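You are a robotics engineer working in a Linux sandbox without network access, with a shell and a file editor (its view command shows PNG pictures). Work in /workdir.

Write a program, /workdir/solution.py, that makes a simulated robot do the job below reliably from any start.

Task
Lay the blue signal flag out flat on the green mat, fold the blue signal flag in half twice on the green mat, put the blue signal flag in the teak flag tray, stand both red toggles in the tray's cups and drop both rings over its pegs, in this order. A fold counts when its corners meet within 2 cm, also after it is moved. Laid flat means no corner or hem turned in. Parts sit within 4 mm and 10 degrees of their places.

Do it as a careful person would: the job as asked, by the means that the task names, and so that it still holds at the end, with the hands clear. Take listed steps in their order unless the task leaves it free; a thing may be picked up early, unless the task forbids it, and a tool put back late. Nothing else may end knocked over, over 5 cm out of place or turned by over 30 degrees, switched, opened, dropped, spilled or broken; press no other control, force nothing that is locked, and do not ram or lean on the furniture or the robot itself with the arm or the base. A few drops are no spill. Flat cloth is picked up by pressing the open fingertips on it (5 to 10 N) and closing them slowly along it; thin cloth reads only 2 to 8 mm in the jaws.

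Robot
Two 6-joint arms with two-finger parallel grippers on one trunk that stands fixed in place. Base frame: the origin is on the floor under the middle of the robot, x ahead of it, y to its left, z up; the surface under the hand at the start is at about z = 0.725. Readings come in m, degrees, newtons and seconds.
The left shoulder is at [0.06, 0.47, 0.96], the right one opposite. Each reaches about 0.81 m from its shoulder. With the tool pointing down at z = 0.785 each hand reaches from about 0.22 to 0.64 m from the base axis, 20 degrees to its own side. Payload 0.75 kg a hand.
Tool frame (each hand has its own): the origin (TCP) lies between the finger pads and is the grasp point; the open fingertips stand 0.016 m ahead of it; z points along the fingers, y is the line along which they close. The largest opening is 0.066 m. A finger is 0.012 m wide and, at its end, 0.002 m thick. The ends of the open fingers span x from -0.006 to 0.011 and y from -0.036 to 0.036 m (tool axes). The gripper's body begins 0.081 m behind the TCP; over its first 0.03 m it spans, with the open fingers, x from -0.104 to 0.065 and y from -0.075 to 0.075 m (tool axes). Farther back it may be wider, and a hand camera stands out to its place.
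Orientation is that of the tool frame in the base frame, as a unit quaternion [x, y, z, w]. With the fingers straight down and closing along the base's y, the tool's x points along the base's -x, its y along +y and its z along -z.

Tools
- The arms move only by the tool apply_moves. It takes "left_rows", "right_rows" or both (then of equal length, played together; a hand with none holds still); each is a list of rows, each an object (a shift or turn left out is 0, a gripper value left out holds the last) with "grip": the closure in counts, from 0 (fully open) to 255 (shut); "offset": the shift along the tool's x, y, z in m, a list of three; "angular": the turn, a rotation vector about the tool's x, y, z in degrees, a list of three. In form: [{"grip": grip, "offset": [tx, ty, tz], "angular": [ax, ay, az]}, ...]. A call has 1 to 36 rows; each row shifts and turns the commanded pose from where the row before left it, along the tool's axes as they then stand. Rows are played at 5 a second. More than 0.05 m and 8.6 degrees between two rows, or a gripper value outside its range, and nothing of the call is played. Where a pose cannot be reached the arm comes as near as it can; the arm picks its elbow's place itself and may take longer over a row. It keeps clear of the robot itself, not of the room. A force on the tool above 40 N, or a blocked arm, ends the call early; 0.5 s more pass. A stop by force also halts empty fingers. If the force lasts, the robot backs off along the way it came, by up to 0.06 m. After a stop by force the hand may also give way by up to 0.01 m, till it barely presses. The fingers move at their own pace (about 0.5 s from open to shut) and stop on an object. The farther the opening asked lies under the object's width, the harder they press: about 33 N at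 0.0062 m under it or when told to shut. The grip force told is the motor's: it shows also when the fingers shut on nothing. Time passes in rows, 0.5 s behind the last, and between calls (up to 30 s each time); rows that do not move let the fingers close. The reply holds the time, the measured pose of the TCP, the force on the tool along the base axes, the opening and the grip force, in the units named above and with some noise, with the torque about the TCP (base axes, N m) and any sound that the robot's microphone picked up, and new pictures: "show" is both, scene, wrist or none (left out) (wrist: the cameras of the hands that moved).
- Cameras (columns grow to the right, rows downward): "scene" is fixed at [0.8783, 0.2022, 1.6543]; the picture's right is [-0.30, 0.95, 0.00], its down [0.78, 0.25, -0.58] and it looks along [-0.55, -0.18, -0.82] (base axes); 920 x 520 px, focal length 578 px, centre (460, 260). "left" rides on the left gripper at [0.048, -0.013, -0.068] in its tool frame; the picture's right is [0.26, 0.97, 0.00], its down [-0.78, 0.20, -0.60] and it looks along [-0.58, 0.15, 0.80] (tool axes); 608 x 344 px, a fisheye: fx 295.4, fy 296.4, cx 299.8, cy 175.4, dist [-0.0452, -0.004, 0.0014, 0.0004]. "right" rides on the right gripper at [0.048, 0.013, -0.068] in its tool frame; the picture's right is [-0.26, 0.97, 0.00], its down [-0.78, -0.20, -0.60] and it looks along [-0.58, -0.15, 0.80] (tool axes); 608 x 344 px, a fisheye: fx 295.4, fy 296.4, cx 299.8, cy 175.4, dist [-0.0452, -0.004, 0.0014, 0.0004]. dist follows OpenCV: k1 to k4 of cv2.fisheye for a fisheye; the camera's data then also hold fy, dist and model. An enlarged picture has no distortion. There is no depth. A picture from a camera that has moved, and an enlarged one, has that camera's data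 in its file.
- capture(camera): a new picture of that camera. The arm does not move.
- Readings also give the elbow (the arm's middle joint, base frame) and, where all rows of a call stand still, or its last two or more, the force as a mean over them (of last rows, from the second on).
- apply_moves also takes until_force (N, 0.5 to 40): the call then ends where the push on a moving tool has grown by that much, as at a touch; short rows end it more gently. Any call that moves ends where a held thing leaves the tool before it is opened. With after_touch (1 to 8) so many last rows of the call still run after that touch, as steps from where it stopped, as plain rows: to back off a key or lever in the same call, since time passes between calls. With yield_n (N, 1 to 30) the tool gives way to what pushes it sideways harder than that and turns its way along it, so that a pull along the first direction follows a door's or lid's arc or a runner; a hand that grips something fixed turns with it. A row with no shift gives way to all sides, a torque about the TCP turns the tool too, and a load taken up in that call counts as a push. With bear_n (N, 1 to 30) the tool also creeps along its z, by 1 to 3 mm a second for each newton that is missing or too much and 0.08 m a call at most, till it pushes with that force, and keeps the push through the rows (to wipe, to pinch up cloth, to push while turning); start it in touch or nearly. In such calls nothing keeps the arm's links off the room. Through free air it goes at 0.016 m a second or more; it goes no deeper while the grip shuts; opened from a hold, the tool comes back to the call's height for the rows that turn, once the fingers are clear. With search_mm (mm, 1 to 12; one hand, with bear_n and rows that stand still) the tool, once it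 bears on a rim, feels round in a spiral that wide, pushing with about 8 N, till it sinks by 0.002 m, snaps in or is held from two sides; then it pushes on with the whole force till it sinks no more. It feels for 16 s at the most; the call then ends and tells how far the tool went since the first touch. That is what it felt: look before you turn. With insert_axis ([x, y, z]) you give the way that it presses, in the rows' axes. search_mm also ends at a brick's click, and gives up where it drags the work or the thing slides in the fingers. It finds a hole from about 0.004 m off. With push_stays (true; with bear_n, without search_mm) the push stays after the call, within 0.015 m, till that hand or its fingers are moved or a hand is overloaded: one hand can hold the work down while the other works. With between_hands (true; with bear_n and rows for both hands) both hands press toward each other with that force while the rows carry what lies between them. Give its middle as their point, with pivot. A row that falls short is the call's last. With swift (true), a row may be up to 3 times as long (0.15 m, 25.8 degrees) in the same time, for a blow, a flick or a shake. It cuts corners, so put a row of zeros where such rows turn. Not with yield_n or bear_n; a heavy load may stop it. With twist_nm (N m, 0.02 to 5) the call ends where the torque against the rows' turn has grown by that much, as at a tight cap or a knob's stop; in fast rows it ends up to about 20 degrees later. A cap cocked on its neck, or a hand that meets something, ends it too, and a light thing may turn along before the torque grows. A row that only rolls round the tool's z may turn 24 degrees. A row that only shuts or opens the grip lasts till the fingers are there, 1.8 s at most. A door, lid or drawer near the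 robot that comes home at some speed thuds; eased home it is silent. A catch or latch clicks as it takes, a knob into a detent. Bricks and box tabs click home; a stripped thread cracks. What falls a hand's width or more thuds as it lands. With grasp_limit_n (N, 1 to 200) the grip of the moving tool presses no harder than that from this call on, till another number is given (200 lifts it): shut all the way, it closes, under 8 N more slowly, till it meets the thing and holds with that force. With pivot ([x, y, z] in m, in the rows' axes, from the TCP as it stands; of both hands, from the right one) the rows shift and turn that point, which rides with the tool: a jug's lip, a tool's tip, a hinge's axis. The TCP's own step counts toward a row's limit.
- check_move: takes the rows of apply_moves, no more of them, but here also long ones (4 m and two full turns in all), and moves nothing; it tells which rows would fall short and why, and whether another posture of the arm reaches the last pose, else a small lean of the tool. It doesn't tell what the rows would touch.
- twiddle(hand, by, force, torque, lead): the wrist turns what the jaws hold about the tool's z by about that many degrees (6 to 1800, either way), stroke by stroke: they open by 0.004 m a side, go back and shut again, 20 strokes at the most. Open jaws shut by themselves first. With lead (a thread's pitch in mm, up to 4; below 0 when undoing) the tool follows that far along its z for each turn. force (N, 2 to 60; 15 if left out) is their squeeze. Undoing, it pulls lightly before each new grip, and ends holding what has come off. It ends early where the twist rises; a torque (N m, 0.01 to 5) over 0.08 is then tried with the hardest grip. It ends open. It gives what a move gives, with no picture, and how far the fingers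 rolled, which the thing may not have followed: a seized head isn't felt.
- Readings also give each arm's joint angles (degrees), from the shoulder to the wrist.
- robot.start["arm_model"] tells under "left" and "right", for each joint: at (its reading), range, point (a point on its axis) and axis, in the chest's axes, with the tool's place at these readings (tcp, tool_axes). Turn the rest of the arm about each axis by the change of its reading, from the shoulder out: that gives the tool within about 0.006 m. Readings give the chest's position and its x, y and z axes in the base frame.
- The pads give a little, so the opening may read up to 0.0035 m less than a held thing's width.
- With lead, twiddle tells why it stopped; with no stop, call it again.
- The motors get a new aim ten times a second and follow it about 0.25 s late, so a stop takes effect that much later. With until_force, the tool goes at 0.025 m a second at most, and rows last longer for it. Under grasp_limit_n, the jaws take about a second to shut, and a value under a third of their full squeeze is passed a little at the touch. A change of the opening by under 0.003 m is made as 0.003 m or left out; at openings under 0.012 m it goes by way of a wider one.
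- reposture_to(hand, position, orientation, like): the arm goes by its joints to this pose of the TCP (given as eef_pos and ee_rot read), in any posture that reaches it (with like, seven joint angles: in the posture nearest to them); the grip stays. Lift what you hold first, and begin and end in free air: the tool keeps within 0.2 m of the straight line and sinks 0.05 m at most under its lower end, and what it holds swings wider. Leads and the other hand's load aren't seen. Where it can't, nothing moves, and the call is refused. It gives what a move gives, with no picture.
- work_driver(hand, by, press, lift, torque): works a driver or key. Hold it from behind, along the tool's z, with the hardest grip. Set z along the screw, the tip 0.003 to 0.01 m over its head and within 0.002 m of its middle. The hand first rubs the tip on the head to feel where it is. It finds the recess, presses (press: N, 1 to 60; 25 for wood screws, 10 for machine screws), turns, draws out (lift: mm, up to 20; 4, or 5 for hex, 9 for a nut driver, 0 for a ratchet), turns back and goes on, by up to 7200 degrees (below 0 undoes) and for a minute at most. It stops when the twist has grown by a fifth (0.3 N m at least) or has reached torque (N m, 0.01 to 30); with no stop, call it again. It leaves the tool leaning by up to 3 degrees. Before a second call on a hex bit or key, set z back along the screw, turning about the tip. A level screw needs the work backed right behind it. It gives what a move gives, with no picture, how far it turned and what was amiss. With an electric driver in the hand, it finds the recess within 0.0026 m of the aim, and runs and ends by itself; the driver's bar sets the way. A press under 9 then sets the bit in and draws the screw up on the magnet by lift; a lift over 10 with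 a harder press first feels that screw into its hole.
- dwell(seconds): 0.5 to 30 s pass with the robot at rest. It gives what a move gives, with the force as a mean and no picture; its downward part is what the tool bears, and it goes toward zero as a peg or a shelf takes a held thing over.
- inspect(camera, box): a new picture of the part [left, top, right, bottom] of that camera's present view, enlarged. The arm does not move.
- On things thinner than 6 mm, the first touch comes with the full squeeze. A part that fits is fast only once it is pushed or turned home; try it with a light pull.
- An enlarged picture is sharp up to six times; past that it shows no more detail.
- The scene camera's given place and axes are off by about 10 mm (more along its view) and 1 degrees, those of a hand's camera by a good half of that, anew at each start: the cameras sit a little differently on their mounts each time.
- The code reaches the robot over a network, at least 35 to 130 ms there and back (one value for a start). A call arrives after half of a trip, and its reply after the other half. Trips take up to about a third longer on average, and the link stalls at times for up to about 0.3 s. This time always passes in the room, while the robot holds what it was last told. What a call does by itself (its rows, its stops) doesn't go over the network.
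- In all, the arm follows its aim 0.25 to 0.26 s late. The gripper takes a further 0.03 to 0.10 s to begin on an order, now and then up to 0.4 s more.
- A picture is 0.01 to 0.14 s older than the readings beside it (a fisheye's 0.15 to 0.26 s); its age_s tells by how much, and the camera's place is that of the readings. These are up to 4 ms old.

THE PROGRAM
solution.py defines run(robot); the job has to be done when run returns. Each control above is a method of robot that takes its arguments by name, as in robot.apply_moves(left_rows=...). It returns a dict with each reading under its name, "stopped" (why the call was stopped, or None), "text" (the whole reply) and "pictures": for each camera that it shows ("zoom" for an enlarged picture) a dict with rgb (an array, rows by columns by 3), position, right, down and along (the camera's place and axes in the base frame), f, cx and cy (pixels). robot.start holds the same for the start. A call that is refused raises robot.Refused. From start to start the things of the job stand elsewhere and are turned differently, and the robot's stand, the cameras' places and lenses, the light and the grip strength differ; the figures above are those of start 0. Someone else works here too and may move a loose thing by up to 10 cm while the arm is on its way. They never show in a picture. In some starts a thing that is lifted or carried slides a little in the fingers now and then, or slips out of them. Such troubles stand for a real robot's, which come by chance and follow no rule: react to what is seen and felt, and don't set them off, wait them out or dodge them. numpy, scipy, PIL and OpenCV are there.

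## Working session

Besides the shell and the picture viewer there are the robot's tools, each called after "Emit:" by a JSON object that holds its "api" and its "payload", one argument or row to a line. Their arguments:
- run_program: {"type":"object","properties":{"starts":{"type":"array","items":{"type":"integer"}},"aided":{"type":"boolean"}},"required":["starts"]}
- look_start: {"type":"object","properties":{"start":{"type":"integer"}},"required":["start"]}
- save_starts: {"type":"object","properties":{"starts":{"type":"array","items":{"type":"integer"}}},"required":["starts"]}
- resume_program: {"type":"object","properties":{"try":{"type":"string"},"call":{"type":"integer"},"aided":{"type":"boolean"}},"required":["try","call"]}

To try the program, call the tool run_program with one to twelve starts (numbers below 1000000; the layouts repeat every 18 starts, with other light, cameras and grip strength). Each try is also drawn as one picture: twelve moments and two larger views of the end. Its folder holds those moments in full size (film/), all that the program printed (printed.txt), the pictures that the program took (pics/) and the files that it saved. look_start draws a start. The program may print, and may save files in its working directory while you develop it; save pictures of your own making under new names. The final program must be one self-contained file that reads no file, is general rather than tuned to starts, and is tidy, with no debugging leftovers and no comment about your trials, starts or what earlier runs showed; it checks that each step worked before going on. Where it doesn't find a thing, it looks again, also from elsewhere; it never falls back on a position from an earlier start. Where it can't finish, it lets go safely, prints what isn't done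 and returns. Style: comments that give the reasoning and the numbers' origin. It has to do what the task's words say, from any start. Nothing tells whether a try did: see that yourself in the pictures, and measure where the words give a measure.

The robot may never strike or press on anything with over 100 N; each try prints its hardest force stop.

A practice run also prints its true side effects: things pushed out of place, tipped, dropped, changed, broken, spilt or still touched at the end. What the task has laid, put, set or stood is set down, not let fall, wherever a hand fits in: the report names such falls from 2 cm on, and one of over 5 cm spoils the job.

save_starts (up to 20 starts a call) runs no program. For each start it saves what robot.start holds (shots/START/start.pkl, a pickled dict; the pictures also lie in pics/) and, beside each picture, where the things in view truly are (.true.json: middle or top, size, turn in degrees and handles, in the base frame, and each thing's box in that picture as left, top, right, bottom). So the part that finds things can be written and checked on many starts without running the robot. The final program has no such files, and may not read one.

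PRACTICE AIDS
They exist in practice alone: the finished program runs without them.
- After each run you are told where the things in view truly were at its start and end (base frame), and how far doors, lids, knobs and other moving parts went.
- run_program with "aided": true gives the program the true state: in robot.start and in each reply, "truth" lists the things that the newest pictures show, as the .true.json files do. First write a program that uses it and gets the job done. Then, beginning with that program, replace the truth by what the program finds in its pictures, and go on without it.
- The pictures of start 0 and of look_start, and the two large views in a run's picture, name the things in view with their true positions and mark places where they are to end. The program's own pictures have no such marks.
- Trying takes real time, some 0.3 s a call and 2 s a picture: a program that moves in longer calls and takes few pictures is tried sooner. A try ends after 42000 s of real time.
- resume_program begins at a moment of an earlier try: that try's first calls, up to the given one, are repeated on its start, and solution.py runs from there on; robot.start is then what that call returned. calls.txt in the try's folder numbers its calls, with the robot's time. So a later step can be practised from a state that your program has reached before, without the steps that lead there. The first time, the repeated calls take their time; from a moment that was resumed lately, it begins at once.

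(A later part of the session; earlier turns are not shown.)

```bash
cd /workdir; ls; wc -l src/*.py dev/ycommon.py dev/y4.py dev/devtools.py; cat src/00_head.py src/10_geom.py
```

```text
dev
pics
runs
shots
solution.py
src
src_old
src_old2
src_old3
start0
   18 src/00_head.py
  225 src/10_geom.py
  281 src/20_arm.py
   37 src/25_clear.py
  187 src/30_calib.py
  113 src/40_touch.py
  115 src/45_flag_sight.py
   92 src/46_tray_sight.py
   86 src/50_tray.py
  185 src/60_flag.py
   38 dev/ycommon.py
  125 dev/y4.py
   92 dev/devtools.py
 1594 total
"""Spread and fold the signal flag, stow it in the tray, then stow toggles and rings."""
import itertools

import cv2
import numpy as np
from scipy import ndimage
from scipy.optimize import least_squares
from scipy.spatial.transform import Rotation

TABLE = 0.725                      # height of the table top, from the job sheet
MAT = np.array([0.38, 0.46])       # the green mat, measured: depth and width
TIP = 0.016                        # the fingertips stand this far ahead of the TCP
JAW = 0.066                        # largest opening
UP = np.array([0.0, 0.0, 1.0])


class Trouble(Exception):
    """A step did not work and the program has no further way to try it."""
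# ---------------------------------------------------------------- geometry

def unit(v):
    v = np.asarray(v, float)
    return v / (np.linalg.norm(v, axis=-1, keepdims=True) + 1e-12)


def turn(rotvec):
    return cv2.Rodrigues(np.asarray(rotvec, float))[0]


def rotvec(R):
    return Rotation.from_matrix(R).as_rotvec()


def frame(R, p):
    T = np.eye(4)
    T[:3, :3], T[:3, 3] = R, p
    return T


def inverse(T):
    return frame(T[:3, :3].T, -T[:3, :3].T @ T[:3, 3])


def apply(T, points):
    return np.asarray(points, float) @ T[:3, :3].T + T[:3, 3]


def nudge(six):
    """A small rigid motion: rotation vector, then shift."""
    return frame(turn(six[:3]), six[3:])


def shifted(T, shift):
    return frame(T[:3, :3], T[:3, 3] + shift)


def between(A, B, s):
    """The pose a share s of the way from A to B."""
    R = A[:3, :3] @ turn(s * rotvec(A[:3, :3].T @ B[:3, :3]))
    return frame(R, (1 - s) * A[:3, 3] + s * B[:3, 3])


def heading(degrees):
    a = np.radians(degrees)
    return np.array([np.cos(a), np.sin(a), 0.0])


def bearing(v):
    return np.degrees(np.arctan2(v[1], v[0]))


def wrapped(degrees, period=360.0):
    return (degrees + period / 2) % period - period / 2


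def at(xy, z):
    return np.array([xy[0], xy[1], z], float)


def attitude(yaw, lean=0.0, roll=0.0):
    """Tool axes for fingers that point down and lean toward the bearing yaw.

    The jaws close square to that bearing, and the hand camera looks along it.
    """
    fingers_down = np.diag([-1.0, 1.0, -1.0])
    return Rotation.from_euler("ZYX", [yaw, -lean, roll], degrees=True).as_matrix() @ fingers_down


def tips_at(point, R):
    """The tool pose that puts the middle of the fingertips on a point."""
    return frame(R, np.asarray(point, float) - TIP * R[:, 2])


def tips_of(T):
    return T[:3, 3] + TIP * T[:3, 2]


# ---------------------------------------------------------------- pictures

class View:
    """A picture with its lens and the camera's calibrated pose."""

    def __init__(self, picture, owner, joints=None):
        self.rgb = (np.asarray(picture["rgb"]) * owner.balance).astype(np.float32)
        self.focal = np.array([picture["f"], picture.get("fy", picture["f"])])
        self.centre = np.array([picture["cx"], picture["cy"]]) - 0.5
        self.dist = picture["dist"] if picture.get("model") == "fisheye" else None
        u, _, v = np.linalg.svd(np.array([picture[k] for k in ("right", "down", "along")]).T)
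        self.told = frame(u @ v, picture["position"])
        self.owner, self.joints = owner, joints
        self.place()

    def place(self):
        self.pose = self.owner.camera_pose(self.told, self.joints)
        self.eye = self.pose[:3, 3]

    def _bend(self, angle):
        return 1 + sum(k * angle ** (2 * i + 2) for i, k in enumerate(self.dist))

    def own_rays(self, pixels):
        xy = (np.asarray(pixels, float) - self.centre) / self.focal
        if self.dist is None:
            return unit(np.concatenate([xy, np.ones_like(xy[..., :1])], -1))
        angle = bent = np.linalg.norm(xy, axis=-1, keepdims=True)
        for _ in range(8):
            angle = bent / self._bend(angle)
        return np.concatenate([unit(xy) * np.sin(angle), np.cos(angle)], -1)

    def rays(self, pixels):
        return self.own_rays(pixels) @ self.pose[:3, :3].T

    def on_level(self, pixels, z):
        d = self.rays(pixels)
        return self.eye + d * (z - self.eye[2]) / np.minimum(d[..., 2:], -1e-3)

    def pixels(self, points):
        c = apply(inverse(self.pose), points)
        if self.dist is None:
            return c[..., :2] / np.maximum(c[..., 2:], 1e-3) * self.focal + self.centre
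        angle = np.arctan2(np.linalg.norm(c[..., :2], axis=-1, keepdims=True), c[..., 2:])
        return unit(c[..., :2]) * angle * self._bend(angle) * self.focal + self.centre

    def shows(self, points, margin=0):
        p = self.pixels(points)
        size = np.array(self.rgb.shape[1::-1])
        return np.all((p >= margin) & (p <= size - 1 - margin), axis=-1)


class Plan:
    """A picture redrawn as seen from straight above, on the level z."""

    def __init__(self, view, middle, half, z, step=0.001):
        self.step, self.z = step, z
        self.origin = np.asarray(middle[:2], float) - half
        n = np.round(2 * np.broadcast_to(half, 2) / step).astype(int) + 1
        grid = np.stack(np.meshgrid(np.arange(n[0]), np.arange(n[1])), -1)
        self.points = self.world(grid)
        p = view.pixels(self.points).astype(np.float32)
        self.rgb = cv2.remap(view.rgb, p[..., 0], p[..., 1], cv2.INTER_LINEAR)

    def world(self, cells):
        xy = np.asarray(cells, float) * self.step + self.origin
        return np.concatenate([xy, np.full_like(xy[..., :1], self.z)], -1)

    def cells(self, points):
        return (np.asarray(points, float)[..., :2] - self.origin) / self.step


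def sample(image, pixels):
    """Bilinear values of an image at pixel positions."""
    where = [pixels[..., 1], pixels[..., 0]]
    if image.ndim == 2:
        return ndimage.map_coordinates(image, where, order=1, mode="nearest")
    return np.stack([sample(image[..., k], pixels) for k in range(image.shape[2])], -1)


def smooth(rgb, sigma=1.0):
    return cv2.GaussianBlur(rgb.astype(np.float32), (0, 0), sigma)


def edges(grey, least):
    """Sub-pixel edge points of a smooth image, with normals toward the brighter side."""
    gx, gy = cv2.Sobel(grey, cv2.CV_32F, 1, 0) / 8, cv2.Sobel(grey, cv2.CV_32F, 0, 1) / 8
    slope = np.hypot(gx, gy)
    v, u = np.nonzero(slope > least)
    p, n, here = np.c_[u, v].astype(float), unit(np.c_[gx[v, u], gy[v, u]]), slope[v, u]
    a, b = sample(slope, p - n), sample(slope, p + n)
    crest = (here >= a) & (here > b)
    p += n * (0.5 * (a - b) / np.minimum(a + b - 2 * here, -1e-6))[:, None]
    return p[crest], n[crest]


def blobs(mask, least=1):
    """The connected parts of a mask with at least so many pixels, largest first."""
    _, labels, stats, _ = cv2.connectedComponentsWithStats(mask.astype(np.uint8))
    area = stats[:, cv2.CC_STAT_AREA]
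    return [labels == i for i in np.argsort(-area) if i > 0 and area[i] >= least]


def disc(radius):
    return cv2.getStructuringElement(cv2.MORPH_ELLIPSE, (2 * radius + 1, 2 * radius + 1))


def opened(mask, radius):
    return cv2.morphologyEx(mask.astype(np.uint8), cv2.MORPH_OPEN, disc(radius)) > 0


def closed(mask, radius):
    return cv2.morphologyEx(mask.astype(np.uint8), cv2.MORPH_CLOSE, disc(radius)) > 0


def grown(mask, radius):
    return cv2.dilate(mask.astype(np.uint8), disc(radius)) > 0


def channels(rgb):
    return np.moveaxis(np.asarray(rgb, np.float32) + 1, -1, 0)


# Colours are told by ratios of the channels, which hold under any brightness.
def is_green(rgb):
    r, g, b = channels(rgb)
    return (g > 1.15 * r) & (g > 1.08 * b) & (g > 30)


def is_blue(rgb):
    r, g, b = channels(rgb)
    return (b > 1.9 * r) & (b > 1.5 * g) & (b > 40)


def is_red(rgb):
    r, g, b = channels(rgb)
    return (r > 2.0 * g) & (r > 1.8 * b) & (g < 1.45 * b + 6) & (r > 50)


def is_wood(rgb):
    r, g, b = channels(rgb)
    return (r > 1.12 * g) & (g > 1.17 * b) & (r > 1.45 * b) & (r > 35)


def is_brass(rgb):
    r, g, b = channels(rgb)
    return (g > 0.66 * r) & (g < 1.05 * r) & (b < 0.5 * g) & (g > 35)
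```

```bash
cd /workdir; cat src/20_arm.py src/25_clear.py
```

```text
# ---------------------------------------------------------------- arms and cameras

HAND = 0.2      # from the wrist's centre to the TCP, as in the arm model
# How far each joint trails its command through friction, measured in free air.
STICTION = np.radians([0.17, 0.9, 0.5, 0.3, 0.5, 0.35])
# The torque per radian of lead, from how far the hand gives under a known push.
STIFFNESS = np.array([200.0, 200.0, 170.0, 30.0, 45.0, 30.0])


class SceneCamera:
    name = "scene"

    def __init__(self):
        self.mount, self.balance = np.zeros(6), np.ones(3)

    def camera_pose(self, told, joints):
        return told @ nudge(self.mount)


class Arm:
    """One arm: its kinematics, its calibration and the pose last commanded.

    The readings come from the motors, so the true pose is that of joints which
    stand off by small constant angles. All callers work in true poses.
    """

    def __init__(self, name, start):
        self.name, self.side = name, 1 if name == "left" else -1
        model = start["arm_model"][name]
        self.real = [j for j, axis in enumerate(model["axis"]) if np.any(axis)]
        chest = frame(np.array(start["chest axes"]).T, start["chest position"])
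        self.axes = unit(np.array(model["axis"])[self.real] @ chest[:3, :3].T)
        self.points = apply(chest, np.array(model["point"])[self.real])
        self.zero = np.radians(model["at"])[self.real]
        self.limits = np.radians(model["range"])[self.real]
        u, _, v = np.linalg.svd(np.array(model["tool_axes"]).T)
        self.home = chest @ frame(u @ v, model["tcp"])
        self.shoulder = self.points[1]
        self.offsets, self.mount, self.balance = np.zeros(6), np.zeros(6), np.ones(3)
        self.joints = self.zero
        self.read(start)
        self.command, self.grip, self.push = self.joints, 0.0, np.zeros(3)

    def read(self, reply):
        def get(key):
            return reply[f"{self.name}_{key}"]
        self.told = frame(Rotation.from_quat(get("ee_rot")).as_matrix(), get("eef_pos"))
        # The pose is read more finely than the joint angles, so these are refined from it.
        self.joints = self.solve(self.told, np.radians(get("joint angles"))[self.real])[0]
        self.width, self.force = get("grip_width"), np.array(get("ft_force"))

    def chain(self, q):
        """Tool pose, joint axes and a point on each axis at the joint angles q."""
        T, axes, points = np.eye(4), [], []
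        for axis, point, angle in zip(self.axes, self.points, q - self.zero):
            axes.append(T[:3, :3] @ axis)
            points.append(T[:3, :3] @ point + T[:3, 3])
            R = turn(axis * angle)
            T = T @ frame(R, point - R @ point)
        return T @ self.home, np.array(axes), np.array(points)

    def solve(self, goal, q=None):
        """Joint angles for a tool pose by damped Newton steps, and whether they reach it."""
        q = np.array(self.joints if q is None else q)
        for _ in range(60):
            T, axes, points = self.chain(q)
            # The hand's length weighs turns against shifts.
            miss = np.r_[goal[:3, 3] - T[:3, 3], HAND * rotvec(goal[:3, :3] @ T[:3, :3].T)]
            if np.linalg.norm(miss) < 5e-5:
                return q, True
            J = np.c_[np.cross(axes, T[:3, 3] - points), HAND * axes].T
            step = np.linalg.solve(J.T @ J + 1e-5 * np.eye(6), J.T @ miss)
            q = np.clip(q + step * min(1, 0.3 / np.abs(step).max()), *self.limits.T)
        return q, False

    def posture(self, goal):
        """The usual joint angles (elbow up, wrist bent down) for a pose, or None."""
        azimuth = self.outward(goal[:3, 3] - HAND * goal[:3, 2])
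        roll = wrapped(bearing(goal[:3, 1]) - 90 - azimuth)
        for guess in (roll, roll - 360 * np.sign(roll)):
            q, reached = self.solve(goal, np.radians([-self.side * azimuth, 20, 100, 0, 60,
                                                      self.side * np.clip(guess, -170, 170)]))
            if reached and q[4] > 0:
                return q
        return None

    def error(self, q):
        """What turns a pose as read at the joint angles q into the true one."""
        return self.chain(q + self.offsets)[0] @ inverse(self.chain(q)[0])

    def camera_pose(self, told, joints):
        return self.error(joints) @ told @ nudge(self.mount)

    @property
    def pose(self):
        return self.chain(self.joints + self.offsets)[0]

    def outward(self, point):
        return bearing(np.asarray(point)[:2] - self.shoulder[:2])

    def stretch(self, goal):
        """Distance from shoulder to wrist; the arm is straight at 0.606 m."""
        return np.linalg.norm(goal[:3, 3] - HAND * goal[:3, 2] - self.shoulder)

    def line(self, goals, counts):
        """Joint angles (as read) along straight lines through true poses."""
        q, last, track = self.joints + self.offsets, self.pose, []
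        for goal, n in zip(goals, counts):
            for i in range(n):
                q = self.solve(between(last, goal, (i + 1) / n), q)[0]
                track.append(q - self.offsets)
            dbg('reach', self, goal, q)
            last = goal
        return track

    def bend(self, q, force):
        """The lead of each joint that makes the fingertips push with this force."""
        T, axes, points = self.chain(q)
        return np.cross(axes, tips_of(T) - points) @ force / STIFFNESS

    def commands(self, track, push):
        """Joint commands for a track: each joint is led by as much as friction holds it back.

        The push of the fingertips changes to the new one over the first rows.
        """
        lead = self.command - self.joints - self.bend(self.joints, self.push)
        last, out = self.joints, []
        for i, q in enumerate(track):
            lead = np.clip(lead + 6 * (q - last), -STICTION, STICTION)
            share = min(1, (i + 1) / min(len(track), 3))
            out.append(q + lead + self.bend(q, self.push + share * (push - self.push)))
            last = q
        self.push = push
        return out

    def reckon(self, track):
        """Correct the command, which the robot does not report, after a move in free air.

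        Pressing and stops shift it, but a joint that has just moved trails it by its stiction.
        """
        lead = self.command - self.joints
        lately = track[-1] - track[max(len(track) - 4, 0)]
        lead = np.where(np.abs(lately) > 1.5 * STICTION, np.sign(lately) * STICTION, lead)
        self.command = self.joints + np.clip(lead, -2 * STICTION, 2 * STICTION)


class Rig:
    """Both arms and the three cameras behind the robot's calls."""

    def __init__(self, robot):
        self.robot = robot
        self.left, self.right = self.arms = [Arm(n, robot.start) for n in ("left", "right")]
        self.scene = SceneCamera()
        self.reply = robot.start

    def look(self, camera, box=None):
        if box is None:
            picture = self.robot.capture(camera=camera.name)["pictures"][camera.name]
        else:
            box = [int(round(b)) for b in box]
            picture = self.robot.inspect(camera=camera.name, box=box)["pictures"]["zoom"]
        return View(picture, camera, getattr(camera, "joints", None))

    def play(self, commands, grips=None, **options):
        """Send each arm through its list of joint commands, one row each."""
        rows = {arm: [] for arm in commands}
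        for k in range(len(next(iter(commands.values())))):
            ends = {arm: (arm.chain(arm.command)[0], arm.chain(c[k])[0]) for arm, c in commands.items()}
            # A row may shift by 0.05 m and turn by 8.6 degrees; swift ones by three times that.
            scale = 3 if options.get("swift") else 1
            n = max(count_rows(A, B, 0.049 * scale, 0.148 * scale) for A, B in ends.values())
            for arm, (A, B) in ends.items():
                arm.command = commands[arm][k]
                for i in range(n):
                    step = inverse(between(A, B, i / n)) @ between(A, B, (i + 1) / n)
                    rows[arm].append({"offset": step[:3, 3].round(6).tolist(),
                                      "angular": np.degrees(rotvec(step[:3, :3])).round(4).tolist()})
                    if grips and arm in grips:
                        arm.grip = rows[arm][-1]["grip"] = float(np.clip(grips[arm][k], 0, 255))
        for first in range(0, len(rows[arm]), 36):
            part = {a.name + "_rows": r[first:first + 36] for a, r in rows.items()}
            self.reply = self.robot.apply_moves(**part, **options)
            for arm in self.arms:
                arm.read(self.reply)
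            if self.reply["stopped"]:
                dbg('log', 'STOP', self.reply['t'], self.reply['stopped'][:70])
                for arm in commands:
                    arm.command = arm.joints
                break
        return self.reply

    def run(self, tracks, rest=0, free=True, jaws=None, push=None, **options):
        """Follow joint tracks, while the jaws go evenly to the given openings."""
        count = len(next(iter(tracks.values())))
        grips = {arm: np.linspace(arm.grip, 255 * (1 - width / JAW), count + 1)[1:]
                 for arm, width in (jaws or {}).items()}
        commands = {arm: arm.commands(track, push[arm] if push else np.zeros(3))
                    for arm, track in tracks.items()}
        starts = {arm: arm.joints for arm in tracks}
        reply = self.play({arm: c + c[-1:] * rest for arm, c in commands.items()},
                          {arm: np.r_[g, [g[-1]] * rest] for arm, g in grips.items()}, **options)
        if free and not push and not reply["stopped"] and "bear_n" not in options:
            for arm, track in tracks.items():
                arm.reckon([starts[arm]] + track)
        return reply

    def move(self, paths, speed=0.15, **options):
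        """Move on straight lines through true poses, the arms in step; speed is in m/s."""
        paths = {arm: p if isinstance(p, list) else [p] for arm, p in paths.items()}
        counts = np.max([[count_rows(A, B, speed / 5, 0.13) for A, B in zip([arm.pose] + p, p)]
                         for arm, p in paths.items()], axis=0)
        return self.run({arm: arm.line(p, counts) for arm, p in paths.items()}, **options)

    def travel(self, goals, height=0.08, **options):
        """Go up till all of each hand is so far above the table, across, and down to the goals."""
        def raised(T):
            lowest = min(apply(T, BODY_POINTS)[:, 2].min(), tips_of(T)[2] - 0.033 * abs(T[2, 1]))
            return shifted(T, UP * max(0.0, TABLE + height - lowest))
        ways = {arm: [arm.pose, raised(arm.pose), raised(goal), goal] for arm, goal in goals.items()}
        postures = {arm: arm.posture(way[2]) for arm, way in ways.items()}
        if any(q is None for q in postures.values()):
            raise Trouble("a place is out of reach")
        tracks = {arm: [arm.joints] for arm in goals}
        for leg in range(3):
            count = max(count_rows(way[leg], way[leg + 1], 0.046, 0.135) for way in ways.values())
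            if all(np.allclose(way[leg], way[leg + 1], atol=0.004) for way in ways.values()) and leg != 1:
                continue
            for arm, way in ways.items():
                q = first = tracks[arm][-1] + arm.offsets
                for share in np.arange(1, count + 1) / count:
                    T = between(way[leg], way[leg + 1], share)
                    if leg == 1:
                        # The joints choose the way round, so that none of them meets its stop.
                        q = first + share * (postures[arm] - first)
                        T[:3, :3] = arm.chain(q)[0][:3, :3]
                    q = arm.solve(T, q)[0]
                    tracks[arm].append(q - arm.offsets)
        return self.run({arm: track[1:] for arm, track in tracks.items()}, **options)

    def peer(self, goals, height=0.08, **options):
        """Travel to these poses and return what each hand's camera sees there."""
        # The pictures are up to 0.26 s old, so the hands rest a moment first.
        reply = self.travel(goals, height, rest=2, show="wrist", **options)
        return {arm: View(reply["pictures"][arm.name], arm, arm.joints) for arm in goals}

    def close_up(self, camera, view, points):
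        """An enlarged picture round these points; view is the camera's present whole picture."""
        pixels, size = view.pixels(np.array(points)), np.array(view.rgb.shape[1::-1])
        low, high = np.clip(pixels.min(0), 0, size - 50), np.clip(pixels.max(0), 50, size)
        return self.look(camera, np.r_[low, np.maximum(high, low + 50)])

    def settle(self, goals, within=0.001, tries=6, level=False):
        """Work off what is left between the hands and their goals; level: sideways only."""
        for _ in range(tries):
            commands = {}
            for arm, goal in goals.items():
                miss = (tips_of(goal) - tips_of(arm.pose)) * [1, 1, 0.3 if level else 1]
                twist = rotvec(goal[:3, :3] @ arm.pose[:3, :3].T)
                if np.linalg.norm(miss) > within or np.linalg.norm(twist) > 0.02:
                    step = arm.line([goal], [1])[0] - arm.joints
                    lead = arm.command - arm.joints
                    # A joint that has to turn back is first freed of most of its old lead.
                    back = (np.abs(step) > 0.15 * STICTION) & (lead * np.sign(step) < 0.5 * STICTION)
                    lead = np.where(back, 0.5 * STICTION * np.sign(step), lead)
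                    commands[arm] = [arm.joints + lead + step]
            if not commands:
                return True
            self.play(commands)
        return False

    def hold(self, arms, rows, jaws=None, **options):
        """Stand still for so many rows, while the jaws go to the given openings."""
        grips = {arm: np.linspace(arm.grip, 255 * (1 - width / JAW), rows + 1)[1:]
                 for arm, width in (jaws or {}).items()}
        return self.play({arm: [arm.command] * rows for arm in arms}, grips, **options)


def count_rows(A, B, shift, twist):
    """How many rows lead from one pose to another within these steps."""
    return int(np.ceil(max(np.linalg.norm(B[:3, 3] - A[:3, 3]) / shift,
                           np.linalg.norm(rotvec(A[:3, :3].T @ B[:3, :3])) / twist, 1)))
# ---------------------------------------------------------------- reach and clearance

REACH = 0.588                          # the longest stretch of an arm that still leaves it nimble
PLATFORM = np.array([0.18, 0.835])     # front and top of the robot's own platform, as pictured
# The hand as boxes (low corner, high corner) in tool axes, measured in pictures:
# rail, body and wrist, stalk, the box on it, and the camera.
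HAND_BOXES = np.array([
    [[-0.028, -0.076, -0.100], [0.028, 0.076, -0.074]],
    [[-0.030, -0.028, -0.225], [0.030, 0.028, -0.074]],
    [[-0.070, -0.020, -0.140], [-0.030, 0.020, -0.100]],
    [[-0.110, -0.026, -0.138], [-0.064, 0.026, -0.094]],
    [[0.028, -0.026, -0.094], [0.063, 0.026, -0.066]]])


def finger_points(opening):
    """Points along the edges of both fingers, which widen and thicken from tip to root."""
    return np.array([[0.0025 + sx * (0.006 + 0.022 * s), sy * (opening / 2 + t * (0.002 + 0.025 * s)),
                      TIP - 0.075 * s]
                     for s in np.linspace(0, 1, 9) for sx in (-1, 1) for sy in (-1, 1) for t in (0, 1)])


BODY_POINTS = np.array([low + share * (high - low) for low, high in HAND_BOXES
                        for share in itertools.product(np.linspace(0, 1, 4), repeat=3)])


def platform_gap(T):
    p = apply(T, BODY_POINTS)
    return np.maximum(p[:, 0] - PLATFORM[0], p[:, 2] - PLATFORM[1]).min()


def hand_gap(A, B):
    """The least distance between the bodies of two hands."""
    def one_way(T):
        p = apply(T, BODY_POINTS)[:, None]
        out = np.maximum(HAND_BOXES[:, 0] - p, p - HAND_BOXES[:, 1])
        return np.linalg.norm(np.maximum(out, 0), axis=-1).min()
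    return min(one_way(inverse(A) @ B), one_way(inverse(B) @ A))
```

```bash
cd /workdir; cat src/40_touch.py dev/ycommon.py dev/y4.py
```

```text
# ---------------------------------------------------------------- handling cloth

def lifted(poses, height):
    return {arm: shifted(T, UP * height) for arm, T in poses.items()}


def tilted(R, way, degrees):
    """Tool axes turned so that the top of the hand leans the given way."""
    return turn(np.cross(UP, way) * np.radians(degrees)) @ R


def rolled(T, angle):
    """The pose with the line between its fingertips so many radians off level."""
    axis = unit(np.cross(T[:3, 1], UP))
    return tips_at(tips_of(T), turn(axis * (angle - np.arcsin(T[2, 1]))) @ T[:3, :3])


def resting(T):
    """The pose raised so that the lowest edge of leaning fingertips is where their middle was."""
    return shifted(T, -UP * min(x * T[2, 0] for x in (-0.0035, 0.0085)))


def press(rig, goals, force, openings, within=0.002, clear=0.014):
    """Set the fingertips down on their goals, aiming from so far above, and bear on them."""
    goals = {arm: resting(T) for arm, T in goals.items()}
    rig.move(lifted(goals, clear + 0.02), 0.2, jaws=openings)
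    rig.move(lifted(goals, clear), 0.06, free=False)
    rig.settle(lifted(goals, clear), within, tries=2, level=True)
    rig.move(lifted(goals, 0.0005), 0.04, free=False)
    bear(rig, list(goals), force)


def bear(rig, arms, force):
    """Push straight down until each hand feels this force."""
    asked = {arm: force for arm in arms}
    for _ in range(4):
        rig.run({arm: [arm.joints] * 2 for arm in arms}, rest=1,
                push={arm: -UP * f for arm, f in asked.items()})
        # On the way down the joints' friction adds about 2 N to the reading.
        felt = {arm: arm.force[2] - 2.0 for arm in arms}
        if all(-0.2 < f / force - 1 < 0.7 for f in felt.values()):
            return
        asked = {arm: np.clip(asked[arm] + 0.5 * (force - felt[arm]), 0.6 * force, 1.6 * force)
                 for arm in arms}


def let_up(rig, arms):
    """Take the push off first, so that the fingertips rise without plucking at the cloth."""
    rig.run({arm: [arm.joints] * 2 for arm in arms}, push={arm: -UP for arm in arms})
    rig.move({arm: [shifted(arm.pose, UP * h) for h in (0.004, 0.008, 0.035)] for arm in arms}, 0.1)


def levelling(arm, slope):
    """The command that gives the line between the fingertips this slope, by the wrist alone."""
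    T, axes, _ = arm.chain(arm.joints + arm.offsets)
    step = np.linalg.solve(axes[3:].T, (slope - np.arcsin(T[2, 1])) * unit(np.cross(T[:3, 1], UP)))
    lead = step + STICTION[3:] * np.clip(step / 0.003, -1, 1)
    return np.r_[arm.command[:3], (arm.joints + arm.bend(arm.joints, arm.push))[3:] + lead]


def stroke(rig, goals, force, stages, within=0.002, clear=0.014):
    """Bear on the cloth with both fingertips and slide them through stages of openings.

    Half a degree of slope would lift one fingertip off the cloth, so it is
    corrected between the stages. Each stage lists the openings of its rows.
    """
    slopes = {arm: np.arcsin(T[2, 1]) for arm, T in goals.items()}
    press(rig, goals, force, {arm: stages[arm][0][0] for arm in goals}, within, clear)
    for stage in zip(*(stages[arm] for arm in goals)):
        for _ in range(3):
            reply = rig.play({arm: [levelling(arm, slopes[arm])] * len(stage[0]) for arm in goals},
                             {arm: 255 * (1 - np.array(w) / JAW) for arm, w in zip(goals, stage)})
            dbg('stroke', rig, goals, slopes)
            if not reply["stopped"]:
                break
            # Cloth that creeps under the pads can read as a slip, which ends the call and the push.
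            for arm in goals:
                arm.push = np.zeros(3)
            stage = [w[-1:] for w in stage]
            bear(rig, list(goals), force)


def dipped(T, way, dip, opening):
    """The pose with the fingertip on the given side lower than the other one by dip."""
    return rolled(T, -dip / opening * np.sign(T[:3, 1] @ way))


def drag(rig, goals, force, speed=0.05):
    """Slide the bearing fingertips to new places; the cloth goes with them."""
    ways = {arm: (tips_of(T) - tips_of(arm.pose)) * [1, 1, 0] for arm, T in goals.items()}
    # The cloth's friction on the mat is about half of the push.
    push = {arm: force * (0.5 * d / (np.linalg.norm(d) + 0.004) - UP) for arm, d in ways.items()}
    rig.move({arm: tips_at(at(tips_of(T), tips_of(arm.pose)[2]), T[:3, :3])
              for arm, T in goals.items()}, speed, push=push)


def lay_down(rig, poses, way, sweep):
    """Let go of a hem that was carried this way, and brush it on so that it falls forward."""
    opening = 0.012
    # The front finger stays where it is; the one behind steps back.
    poses = {arm: shifted(T, -T[:3, 1] * np.sign(T[:3, 1] @ way) * opening / 2)
             for arm, T in poses.items()}
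    rig.move(poses, 0.04, jaws={arm: opening for arm in poses}, rest=1)
    dbg('state', rig, 'open', list(poses))
    paths = {}
    for arm, T in poses.items():
        tilt = np.degrees(np.arcsin(T[:3, 2] @ -way))
        for upright in (0.7 * tilt, tilt, tilt + 10, tilt + 20):
            end = tips_at(at(tips_of(T) + way * sweep, TABLE + 0.014), tilted(T[:3, :3], way, -upright))
            if platform_gap(end) > 0.012 and arm.stretch(end) < REACH:
                break
        paths[arm] = [end, shifted(end, UP * 0.04)]
    rig.move(paths, 0.06)
def intool(rig, tag, arm, ids):
    C = true_corners(rig)
    log('   T', tag, *[f"{i}:{mm(apply(inverse(arm.pose), C[i]) - [0, 0, TIP])}" for i in ids])

def pairs(rig, tag):
    rig.look(rig.scene) if not rig.reply.get('truth') else None
    C = true_corners(rig); f = truth(rig)[0]
    log(f"P {tag:7s} t{rig.reply['t']:.0f} L short/in/z", mm([C[0,0]-C[3,0], C[0,1]-C[3,1]]), mm(C[[0,3],2]-TABLE), 'R', mm([C[1,0]-C[2,0], C[2,1]-C[1,1]]), mm(C[[1,2],2]-TABLE), 'at', mm(C[0,:2]), mm(C[1,:2]), f['lies_open'], f['top_z'])

def fold1(rig, corners, place):
    arms = left, right = rig.arms
    o, goals = TUNE['open1'], {}
    for arm, a, b in ((left, 0, 3), (right, 1, 2)):
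        along = unit(corners[b].point - corners[a].point); inward = -arm.side * np.cross(UP, along)
        goals[arm] = tips_at((corners[a].point + corners[b].point) / 2 + inward * 0.016 + along * TUNE['bias'], attitude(bearing(inward), 5))
    rig.travel(lifted(goals, 0.04), 0.05, jaws={a: o for a in arms})
    stroke(rig, goals, TUNE['f1'], {a: [[o], [o - 0.006], [o - 0.013], [(o - 0.013) / 2 + 0.004], [0, 0]] for a in arms}, 0.0012, 0.01)
    rig.look(rig.scene); C = true_corners(rig)
    log('PINCH', *[f"{a.name[0]} w{a.width*1000:.1f} aim {mm(tips_of(a.pose)-tips_of(goals[a]))} d {mm([tips_of(a.pose)[0]-C[i,0], C[3-i,0]-tips_of(a.pose)[0]])}" for i, a in enumerate(arms)])
    if min(a.width for a in arms) < 0.0005: raise Trouble('no pinch')
    span = min(np.linalg.norm(tips_of(left.pose) - tips_of(right.pose)) + 0.003, FLAG[1] - 0.034)
    l = (FLAG[0] - o) / 2; D = l + TUNE['run']; e = 0.30
    def hands(x, h, tilt):
        return {a: tips_at([x, place[1] + a.side * span / 2, TABLE + h], tilted(attitude(-a.side * 90, 5), -AHEAD, tilt)) for a in arms}
    def path(P): return {a: [p[a] for p in P] for a in arms}
    x0 = np.mean([tips_of(a.pose)[0] for a in arms])
    rig.run({a: [a.joints] for a in arms}, push={a: -UP for a in arms})
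    rig.move(path([lifted({a: a.pose for a in arms}, 0.03), hands(x0, l + 0.03, 0), hands(e + D, l + 0.03, 25)]), 0.12, rest=3, show='wrist')
    dbg('state', rig, 'hang', arms)
    P = [hands(e + D * (1 - s), h, t) for s, h, t in ((0.38, l - 0.005, 22), (0.745, 0.51 * l, 18), (0.89, 0.33 * l, 14), (0.97, 0.025, 10), (1, 0.014, 6))]
    rig.run({a: a.line(p, [1] * len(p)) for a, p in path(P).items()}, swift=True, free=False, show='wrist')
    log('   plat', mm([platform_gap(a.pose) for a in arms]), rig.reply['stopped'] or ''); pairs(rig, 'fling')
    end = hands(0.25, 0.006, -22)
    rig.move(end, 0.06, show='wrist'); pairs(rig, 'drawn'); log('   plat', mm([platform_gap(a.pose) for a in arms]), rig.reply['stopped'] or '')
    rig.hold(arms, 2, jaws={a: 0.014 for a in arms})
    rig.move({a: shifted(T, -T[:3, 2] * 0.04) for a, T in end.items()}, 0.08, show='wrist'); pairs(rig, 'free')
    return {a: Corner([0.25 + l - 0.003, place[1] + a.side * FLAG[1] / 2], -AHEAD, -a.side * LEFT) for a in arms}

def lower_tip_at(point, R, opening):
    upward = R[:, 1] * np.sign(R[2, 1])
    return tips_at(point + upward * (opening / 2 + 0.002) - 0.0025 * R[:, 0], R)

def find_arch(view, corner):
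    s, d = np.meshgrid(np.arange(-0.02, 0.085, 0.0005), np.arange(-0.03, 0.06, 0.0005))
    blue = opened(is_blue(smooth(sample(view.rgb, view.pixels(corner.spot(s[..., None], d[..., None], 0.001))))), 1)
    has = blue[d[:, 0] < 0.04].any(0); s = s[0][has]; depth = d[blue.argmax(0), 0][has]
    if len(s) < 40: return None
    hull = cv2.convexHull(np.c_[np.r_[s, s[0], s[-1]], np.r_[depth, 1, 1]].astype(np.float32))[:, 0]
    hull = hull[hull[:, 1] < 0.5]; hull = hull[np.argsort(hull[:, 0])]
    notch = depth - np.interp(s, *hull.T); k = np.argmax(notch)
    run = ndimage.label(notch > notch[k] / 3)[0]; on = run == run[k]
    return s[on].mean(), np.interp(s[on].mean(), *hull.T), notch[k], np.ptp(s[on])

def right_corner(rig):
    C = true_corners(rig); return Corner([max(C[1, 0], C[2, 0]), C[1, 1]], -AHEAD, LEFT)

def make_arch(rig, c):
    left, right = rig.arms
    push, inset, kind = TUNE['push'], TUNE['inset'], TUNE['kind']
    R = attitude(bearing(c.inward), 10)
    if kind == 'free':
        T = tips_at(c.spot(-0.008, inset), tilted(R, c.along, 4)); w0 = w1 = 0.0
        E = shifted(T, c.along * (push + 0.006))
    elif kind == 'two':
        w0 = w1 = 0.04
        T = tips_at(c.spot(-0.014, inset + w0 / 2), attitude(bearing(-c.along), 4)); E = shifted(T, c.along * (push + 0.006))
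    else:
        w0 = 0.064; w1 = w0 - push - 0.004
        T = dipped(tips_at(c.spot(-0.004 + w0 / 2, inset), R), -c.along, 0.001, w0); E = shifted(T, c.along * (w0 - w1) / 2)
    rig.travel({right: shifted(T, UP * 0.04), left: resting_place(left)}, 0.05, jaws={right: w0})
    if kind == 'free': press(rig, {right: T}, TUNE['force'], {right: w0}, 0.002, 0.012)
    else: stroke(rig, {right: T}, TUNE['force'], {right: [[w0]]}, 0.002, 0.016)
    dbg('arm', rig, 'down', right, mm(tips_of(right.pose) - c.point))
    E = tips_at(at(tips_of(E), tips_of(right.pose)[2]), E[:3, :3])
    rig.move({right: E}, 0.03, push={right: TUNE['force'] * (0.6 * c.along - UP)}, jaws={right: w1}, show='wrist')
    dbg('arm', rig, 'pushed', right, mm(tips_of(right.pose) - tips_of(E))); pairs(rig, 'pushed'); dbg('zoom', rig, 'pushed', right)
    let_up(rig, [right])

def grip2(rig):
    left, right = rig.arms
    for attempt in range(2):
        make_arch(rig, right_corner(rig))
        c = right_corner(rig)
        v = rig.peer({right: lookout(right, c.spot(0.03, 0.005), 0.17, 90, 22)}, 0.03, jaws={right: JAW})[right]
        pairs(rig, 'arch'); c = right_corner(rig)
        z = rig.close_up(right, v, [c.spot(s, d) for s in (-.02, .09) for d in (-.03, .06)]); dbg('keep', rig, 'arch', z)
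        arch = find_arch(z, c); log('   V arch', None if arch is None else mm(arch))
        s, d = arch[:2] if arch and arch[2] > 0.005 and 0.008 < arch[0] < 0.06 else (0.022, 0)
        R = tilted(attitude(bearing(-c.along), TUNE['lean']), c.inward, -TUNE['tilt']); w = 0.05
        def pose(depth, h, opening=w, s=s): return lower_tip_at(c.spot(s, d + depth, h), R, opening)
        rig.travel({right: pose(-0.014, 0.02)}, 0.02, jaws={right: w})
        rig.move({right: pose(-0.008, 0.005)}, 0.06); rig.settle({right: pose(-0.008, 0.003)}, 0.001, 3)
        log('   q', np.degrees(right.joints).round())
        dbg('zoom', rig, '2before', right)
        rig.move({right: pose(TUNE['deep'], 0.002)}, 0.03); dbg('arm', rig, '2in', right, mm(tips_of(right.pose) - tips_of(pose(TUNE['deep'], 0.002)))); dbg('zoom', rig, '2in', right)
        s2 = max(s - TUNE['back'], 0.012)
        rig.move({right: pose(TUNE['deep'] + 0.004, 0.010, 0, s2)}, 0.02, jaws={right: 0}, rest=2, show='wrist'); dbg('zoom', rig, '2shut', right); intool(rig, f'shut w{right.width*1000:.1f}', right, (1, 2))
        rig.move({right: tips_at(tips_of(right.pose) + UP * 0.045 + LEFT * 0.012, tilted(attitude(0, 0), LEFT, -20))}, 0.08, rest=1, show='wrist'); dbg('zoom', rig, '2up', right); intool(rig, f'up w{right.width*1000:.1f}', right, (1, 2))
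        C = true_corners(rig)
        if min(C[1, 2], C[2, 2]) > TABLE + 0.022: log('GRIP ok', attempt); return
        log('GRIP FAILED', attempt)
        rig.move({right: pose(0.0, 0.012, 0)}, 0.06); rig.move({right: pose(0.0, 0.008)}, 0.04, jaws={right: w})
        rig.move({right: [pose(-0.02, 0.008), pose(-0.025, 0.04)]}, 0.06); pairs(rig, 'back')
    raise Trouble('no end')

def fold2(rig, mat, place):
    left, right = rig.arms
    half, radius = FLAG[1] / 2 - 0.012, 0.162
    meet = max(place[1] - 0.02, mat.place[1] - 0.05, -0.02)
    start = tips_of(right.pose)
    def hand(x, y, height, tilt):
        return tips_at([x, y, TABLE + height], tilted(attitude(0, 0), LEFT, tilt))
    drawn = meet - 0.251
    rig.move({right: [hand(start[0], start[1] + 0.005, 0.09, -10), hand(start[0], (start[1] + drawn) / 2, radius + 0.015, 0), hand(start[0], drawn, radius + 0.015, 0)]}, 0.1, show='wrist')
    def find():
        C = true_corners(rig); return Corner((C[0] + C[3]) / 2, -AHEAD, -LEFT), np.clip(((C[1] + C[2]) / 2 - tips_of(right.pose))[0], 0.0, 0.05)
    dbg('state', rig, '2drag', [right]); end, off = find()
    tilt = 28
    while tilt > -10 and right.stretch(hand(end.point[0] - off, end.point[1] - 0.014, 0.012, tilt)) > REACH: tilt -= 2
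    log('   tilt', tilt)
    def arc(degrees):
        angle = np.radians(degrees); reach = radius * (1 - 0.1 * np.sin(2 * angle))
        return hand(end.point[0] - off, end.point[1] - half + reach * np.sin(angle), reach * np.cos(angle) + 0.012, tilt * min(1, degrees / 50))
    watch = lookout(left, end.spot(0.01, 0.02), 0.25, -90, 28)
    rig.travel({left: watch}, jaws={left: JAW})
    for stations in ((0, 25), (50, 72)):
        reply = rig.move({right: [arc(d) for d in stations]}, 0.1, rest=1, show="wrist")
        intool(rig, 'arc', right, (1, 2)); end, off = find()
    def see(tag):
        v = View(rig.robot.capture(camera='left')['pictures']['left'], left, left.joints) if 'lv' not in DEV else DEV['lv']; DEV['lv'] = v
        box = [end.spot(s, d, h) for s in (-.03, .08) for d in (-.03, .07) for h in (0, 0.04)]
        dbg('keep', rig, tag, rig.close_up(left, v, box)); rig.look(rig.scene) if False else None; dbg('state', rig, tag, [right])
    for h in (0.03, TUNE['h2']):
        goal = {right: hand(end.point[0] - off, end.point[1] - TUNE['short'], h, tilt)}
        reply = rig.move(goal, 0.05, rest=1, show='wrist'); intool(rig, 'low', right, (1, 2)); end, off = find()
    goal = {right: hand(end.point[0] - off, end.point[1] - TUNE['short'], h, tilt)}
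    rig.settle(goal, 0.0015, 2); log('   gap', mm(hand_gap(left.pose, right.pose))); rig.hold([right], 1, show='wrist'); see('2laid')
    T = shifted(goal[right], -LEFT * 0.003)
    rig.move({right: T}, 0.04, jaws={right: 0.008}, rest=1, show='wrist'); see('2open')
    T = tips_at(tips_of(T) + LEFT * 0.028, tilted(attitude(0, 0), LEFT, tilt - 18))
    rig.move({right: [T, shifted(T, UP * 0.05 - LEFT * 0.01), shifted(T, UP * 0.07 - LEFT * 0.06)]}, 0.06, show='wrist'); see('FOLD2')
    T = tips_at(end.spot(0.012, 0.010), attitude(90, 15))
    rig.travel({right: shifted(T, UP * 0.04 - LEFT * 0.02), left: resting_place(left)}, 0.04, jaws={right: 0.008})
    rig.move({right: [shifted(T, UP * 0.022 - LEFT * 0.016), shifted(T, UP * 0.006)]}, 0.05, free=False); bear(rig, [right], 6.0); let_up(rig, [right])
    v = rig.peer({right: lookout(right, end.spot(0.05, 0.07), 0.24, 90, 0)}, 0.06, jaws={right: JAW})[right]
    dbg('keep', rig, 'PAT', rig.close_up(right, v, [end.spot(s, d) for s in (-.03, .17) for d in (-.03, .2)])); dbg('state', rig, 'PAT', [])
    return Corner(end.point - [0.128, 0, 0], AHEAD, -LEFT)

@guarded
def run(robot):
    rig,mat=begin(robot); k=ORDER.index(START)
    TUNE.update(open1=0.044,f1=9.0,bias=0.004,run=0.1,kind=['free','pin','two'][k%3],push=[0.032,0.044][k//3%2],inset=[0.010,0.018][k//6],force=6.0,
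                tilt=[45,36][k%2],lean=0,deep=0.014,back=[0.0,0.012][k//2%2],h2=0.010,short=0.018)
    log('mode',*[f'{a}={b}' for a,b in TUNE.items()][4:])
    keeper=TrayKeeper(rig)
    rig.travel({arm: resting_place(arm) for arm in rig.arms})
    place=choose_place(rig,mat); log('place',place,mat.place)
    keeper.find(); keeper.make_room(0.32,place[1]-FLAG[1]/2-0.012)
    corners=lay_flat(rig,mat,place)
    ends=fold1(rig,corners,place); pairs(rig,'FOLD1')
    grip2(rig)
    fold2(rig,mat,place)
ORDER=[216,217,218,219,220,221,222,223,224,228,230,232]
```

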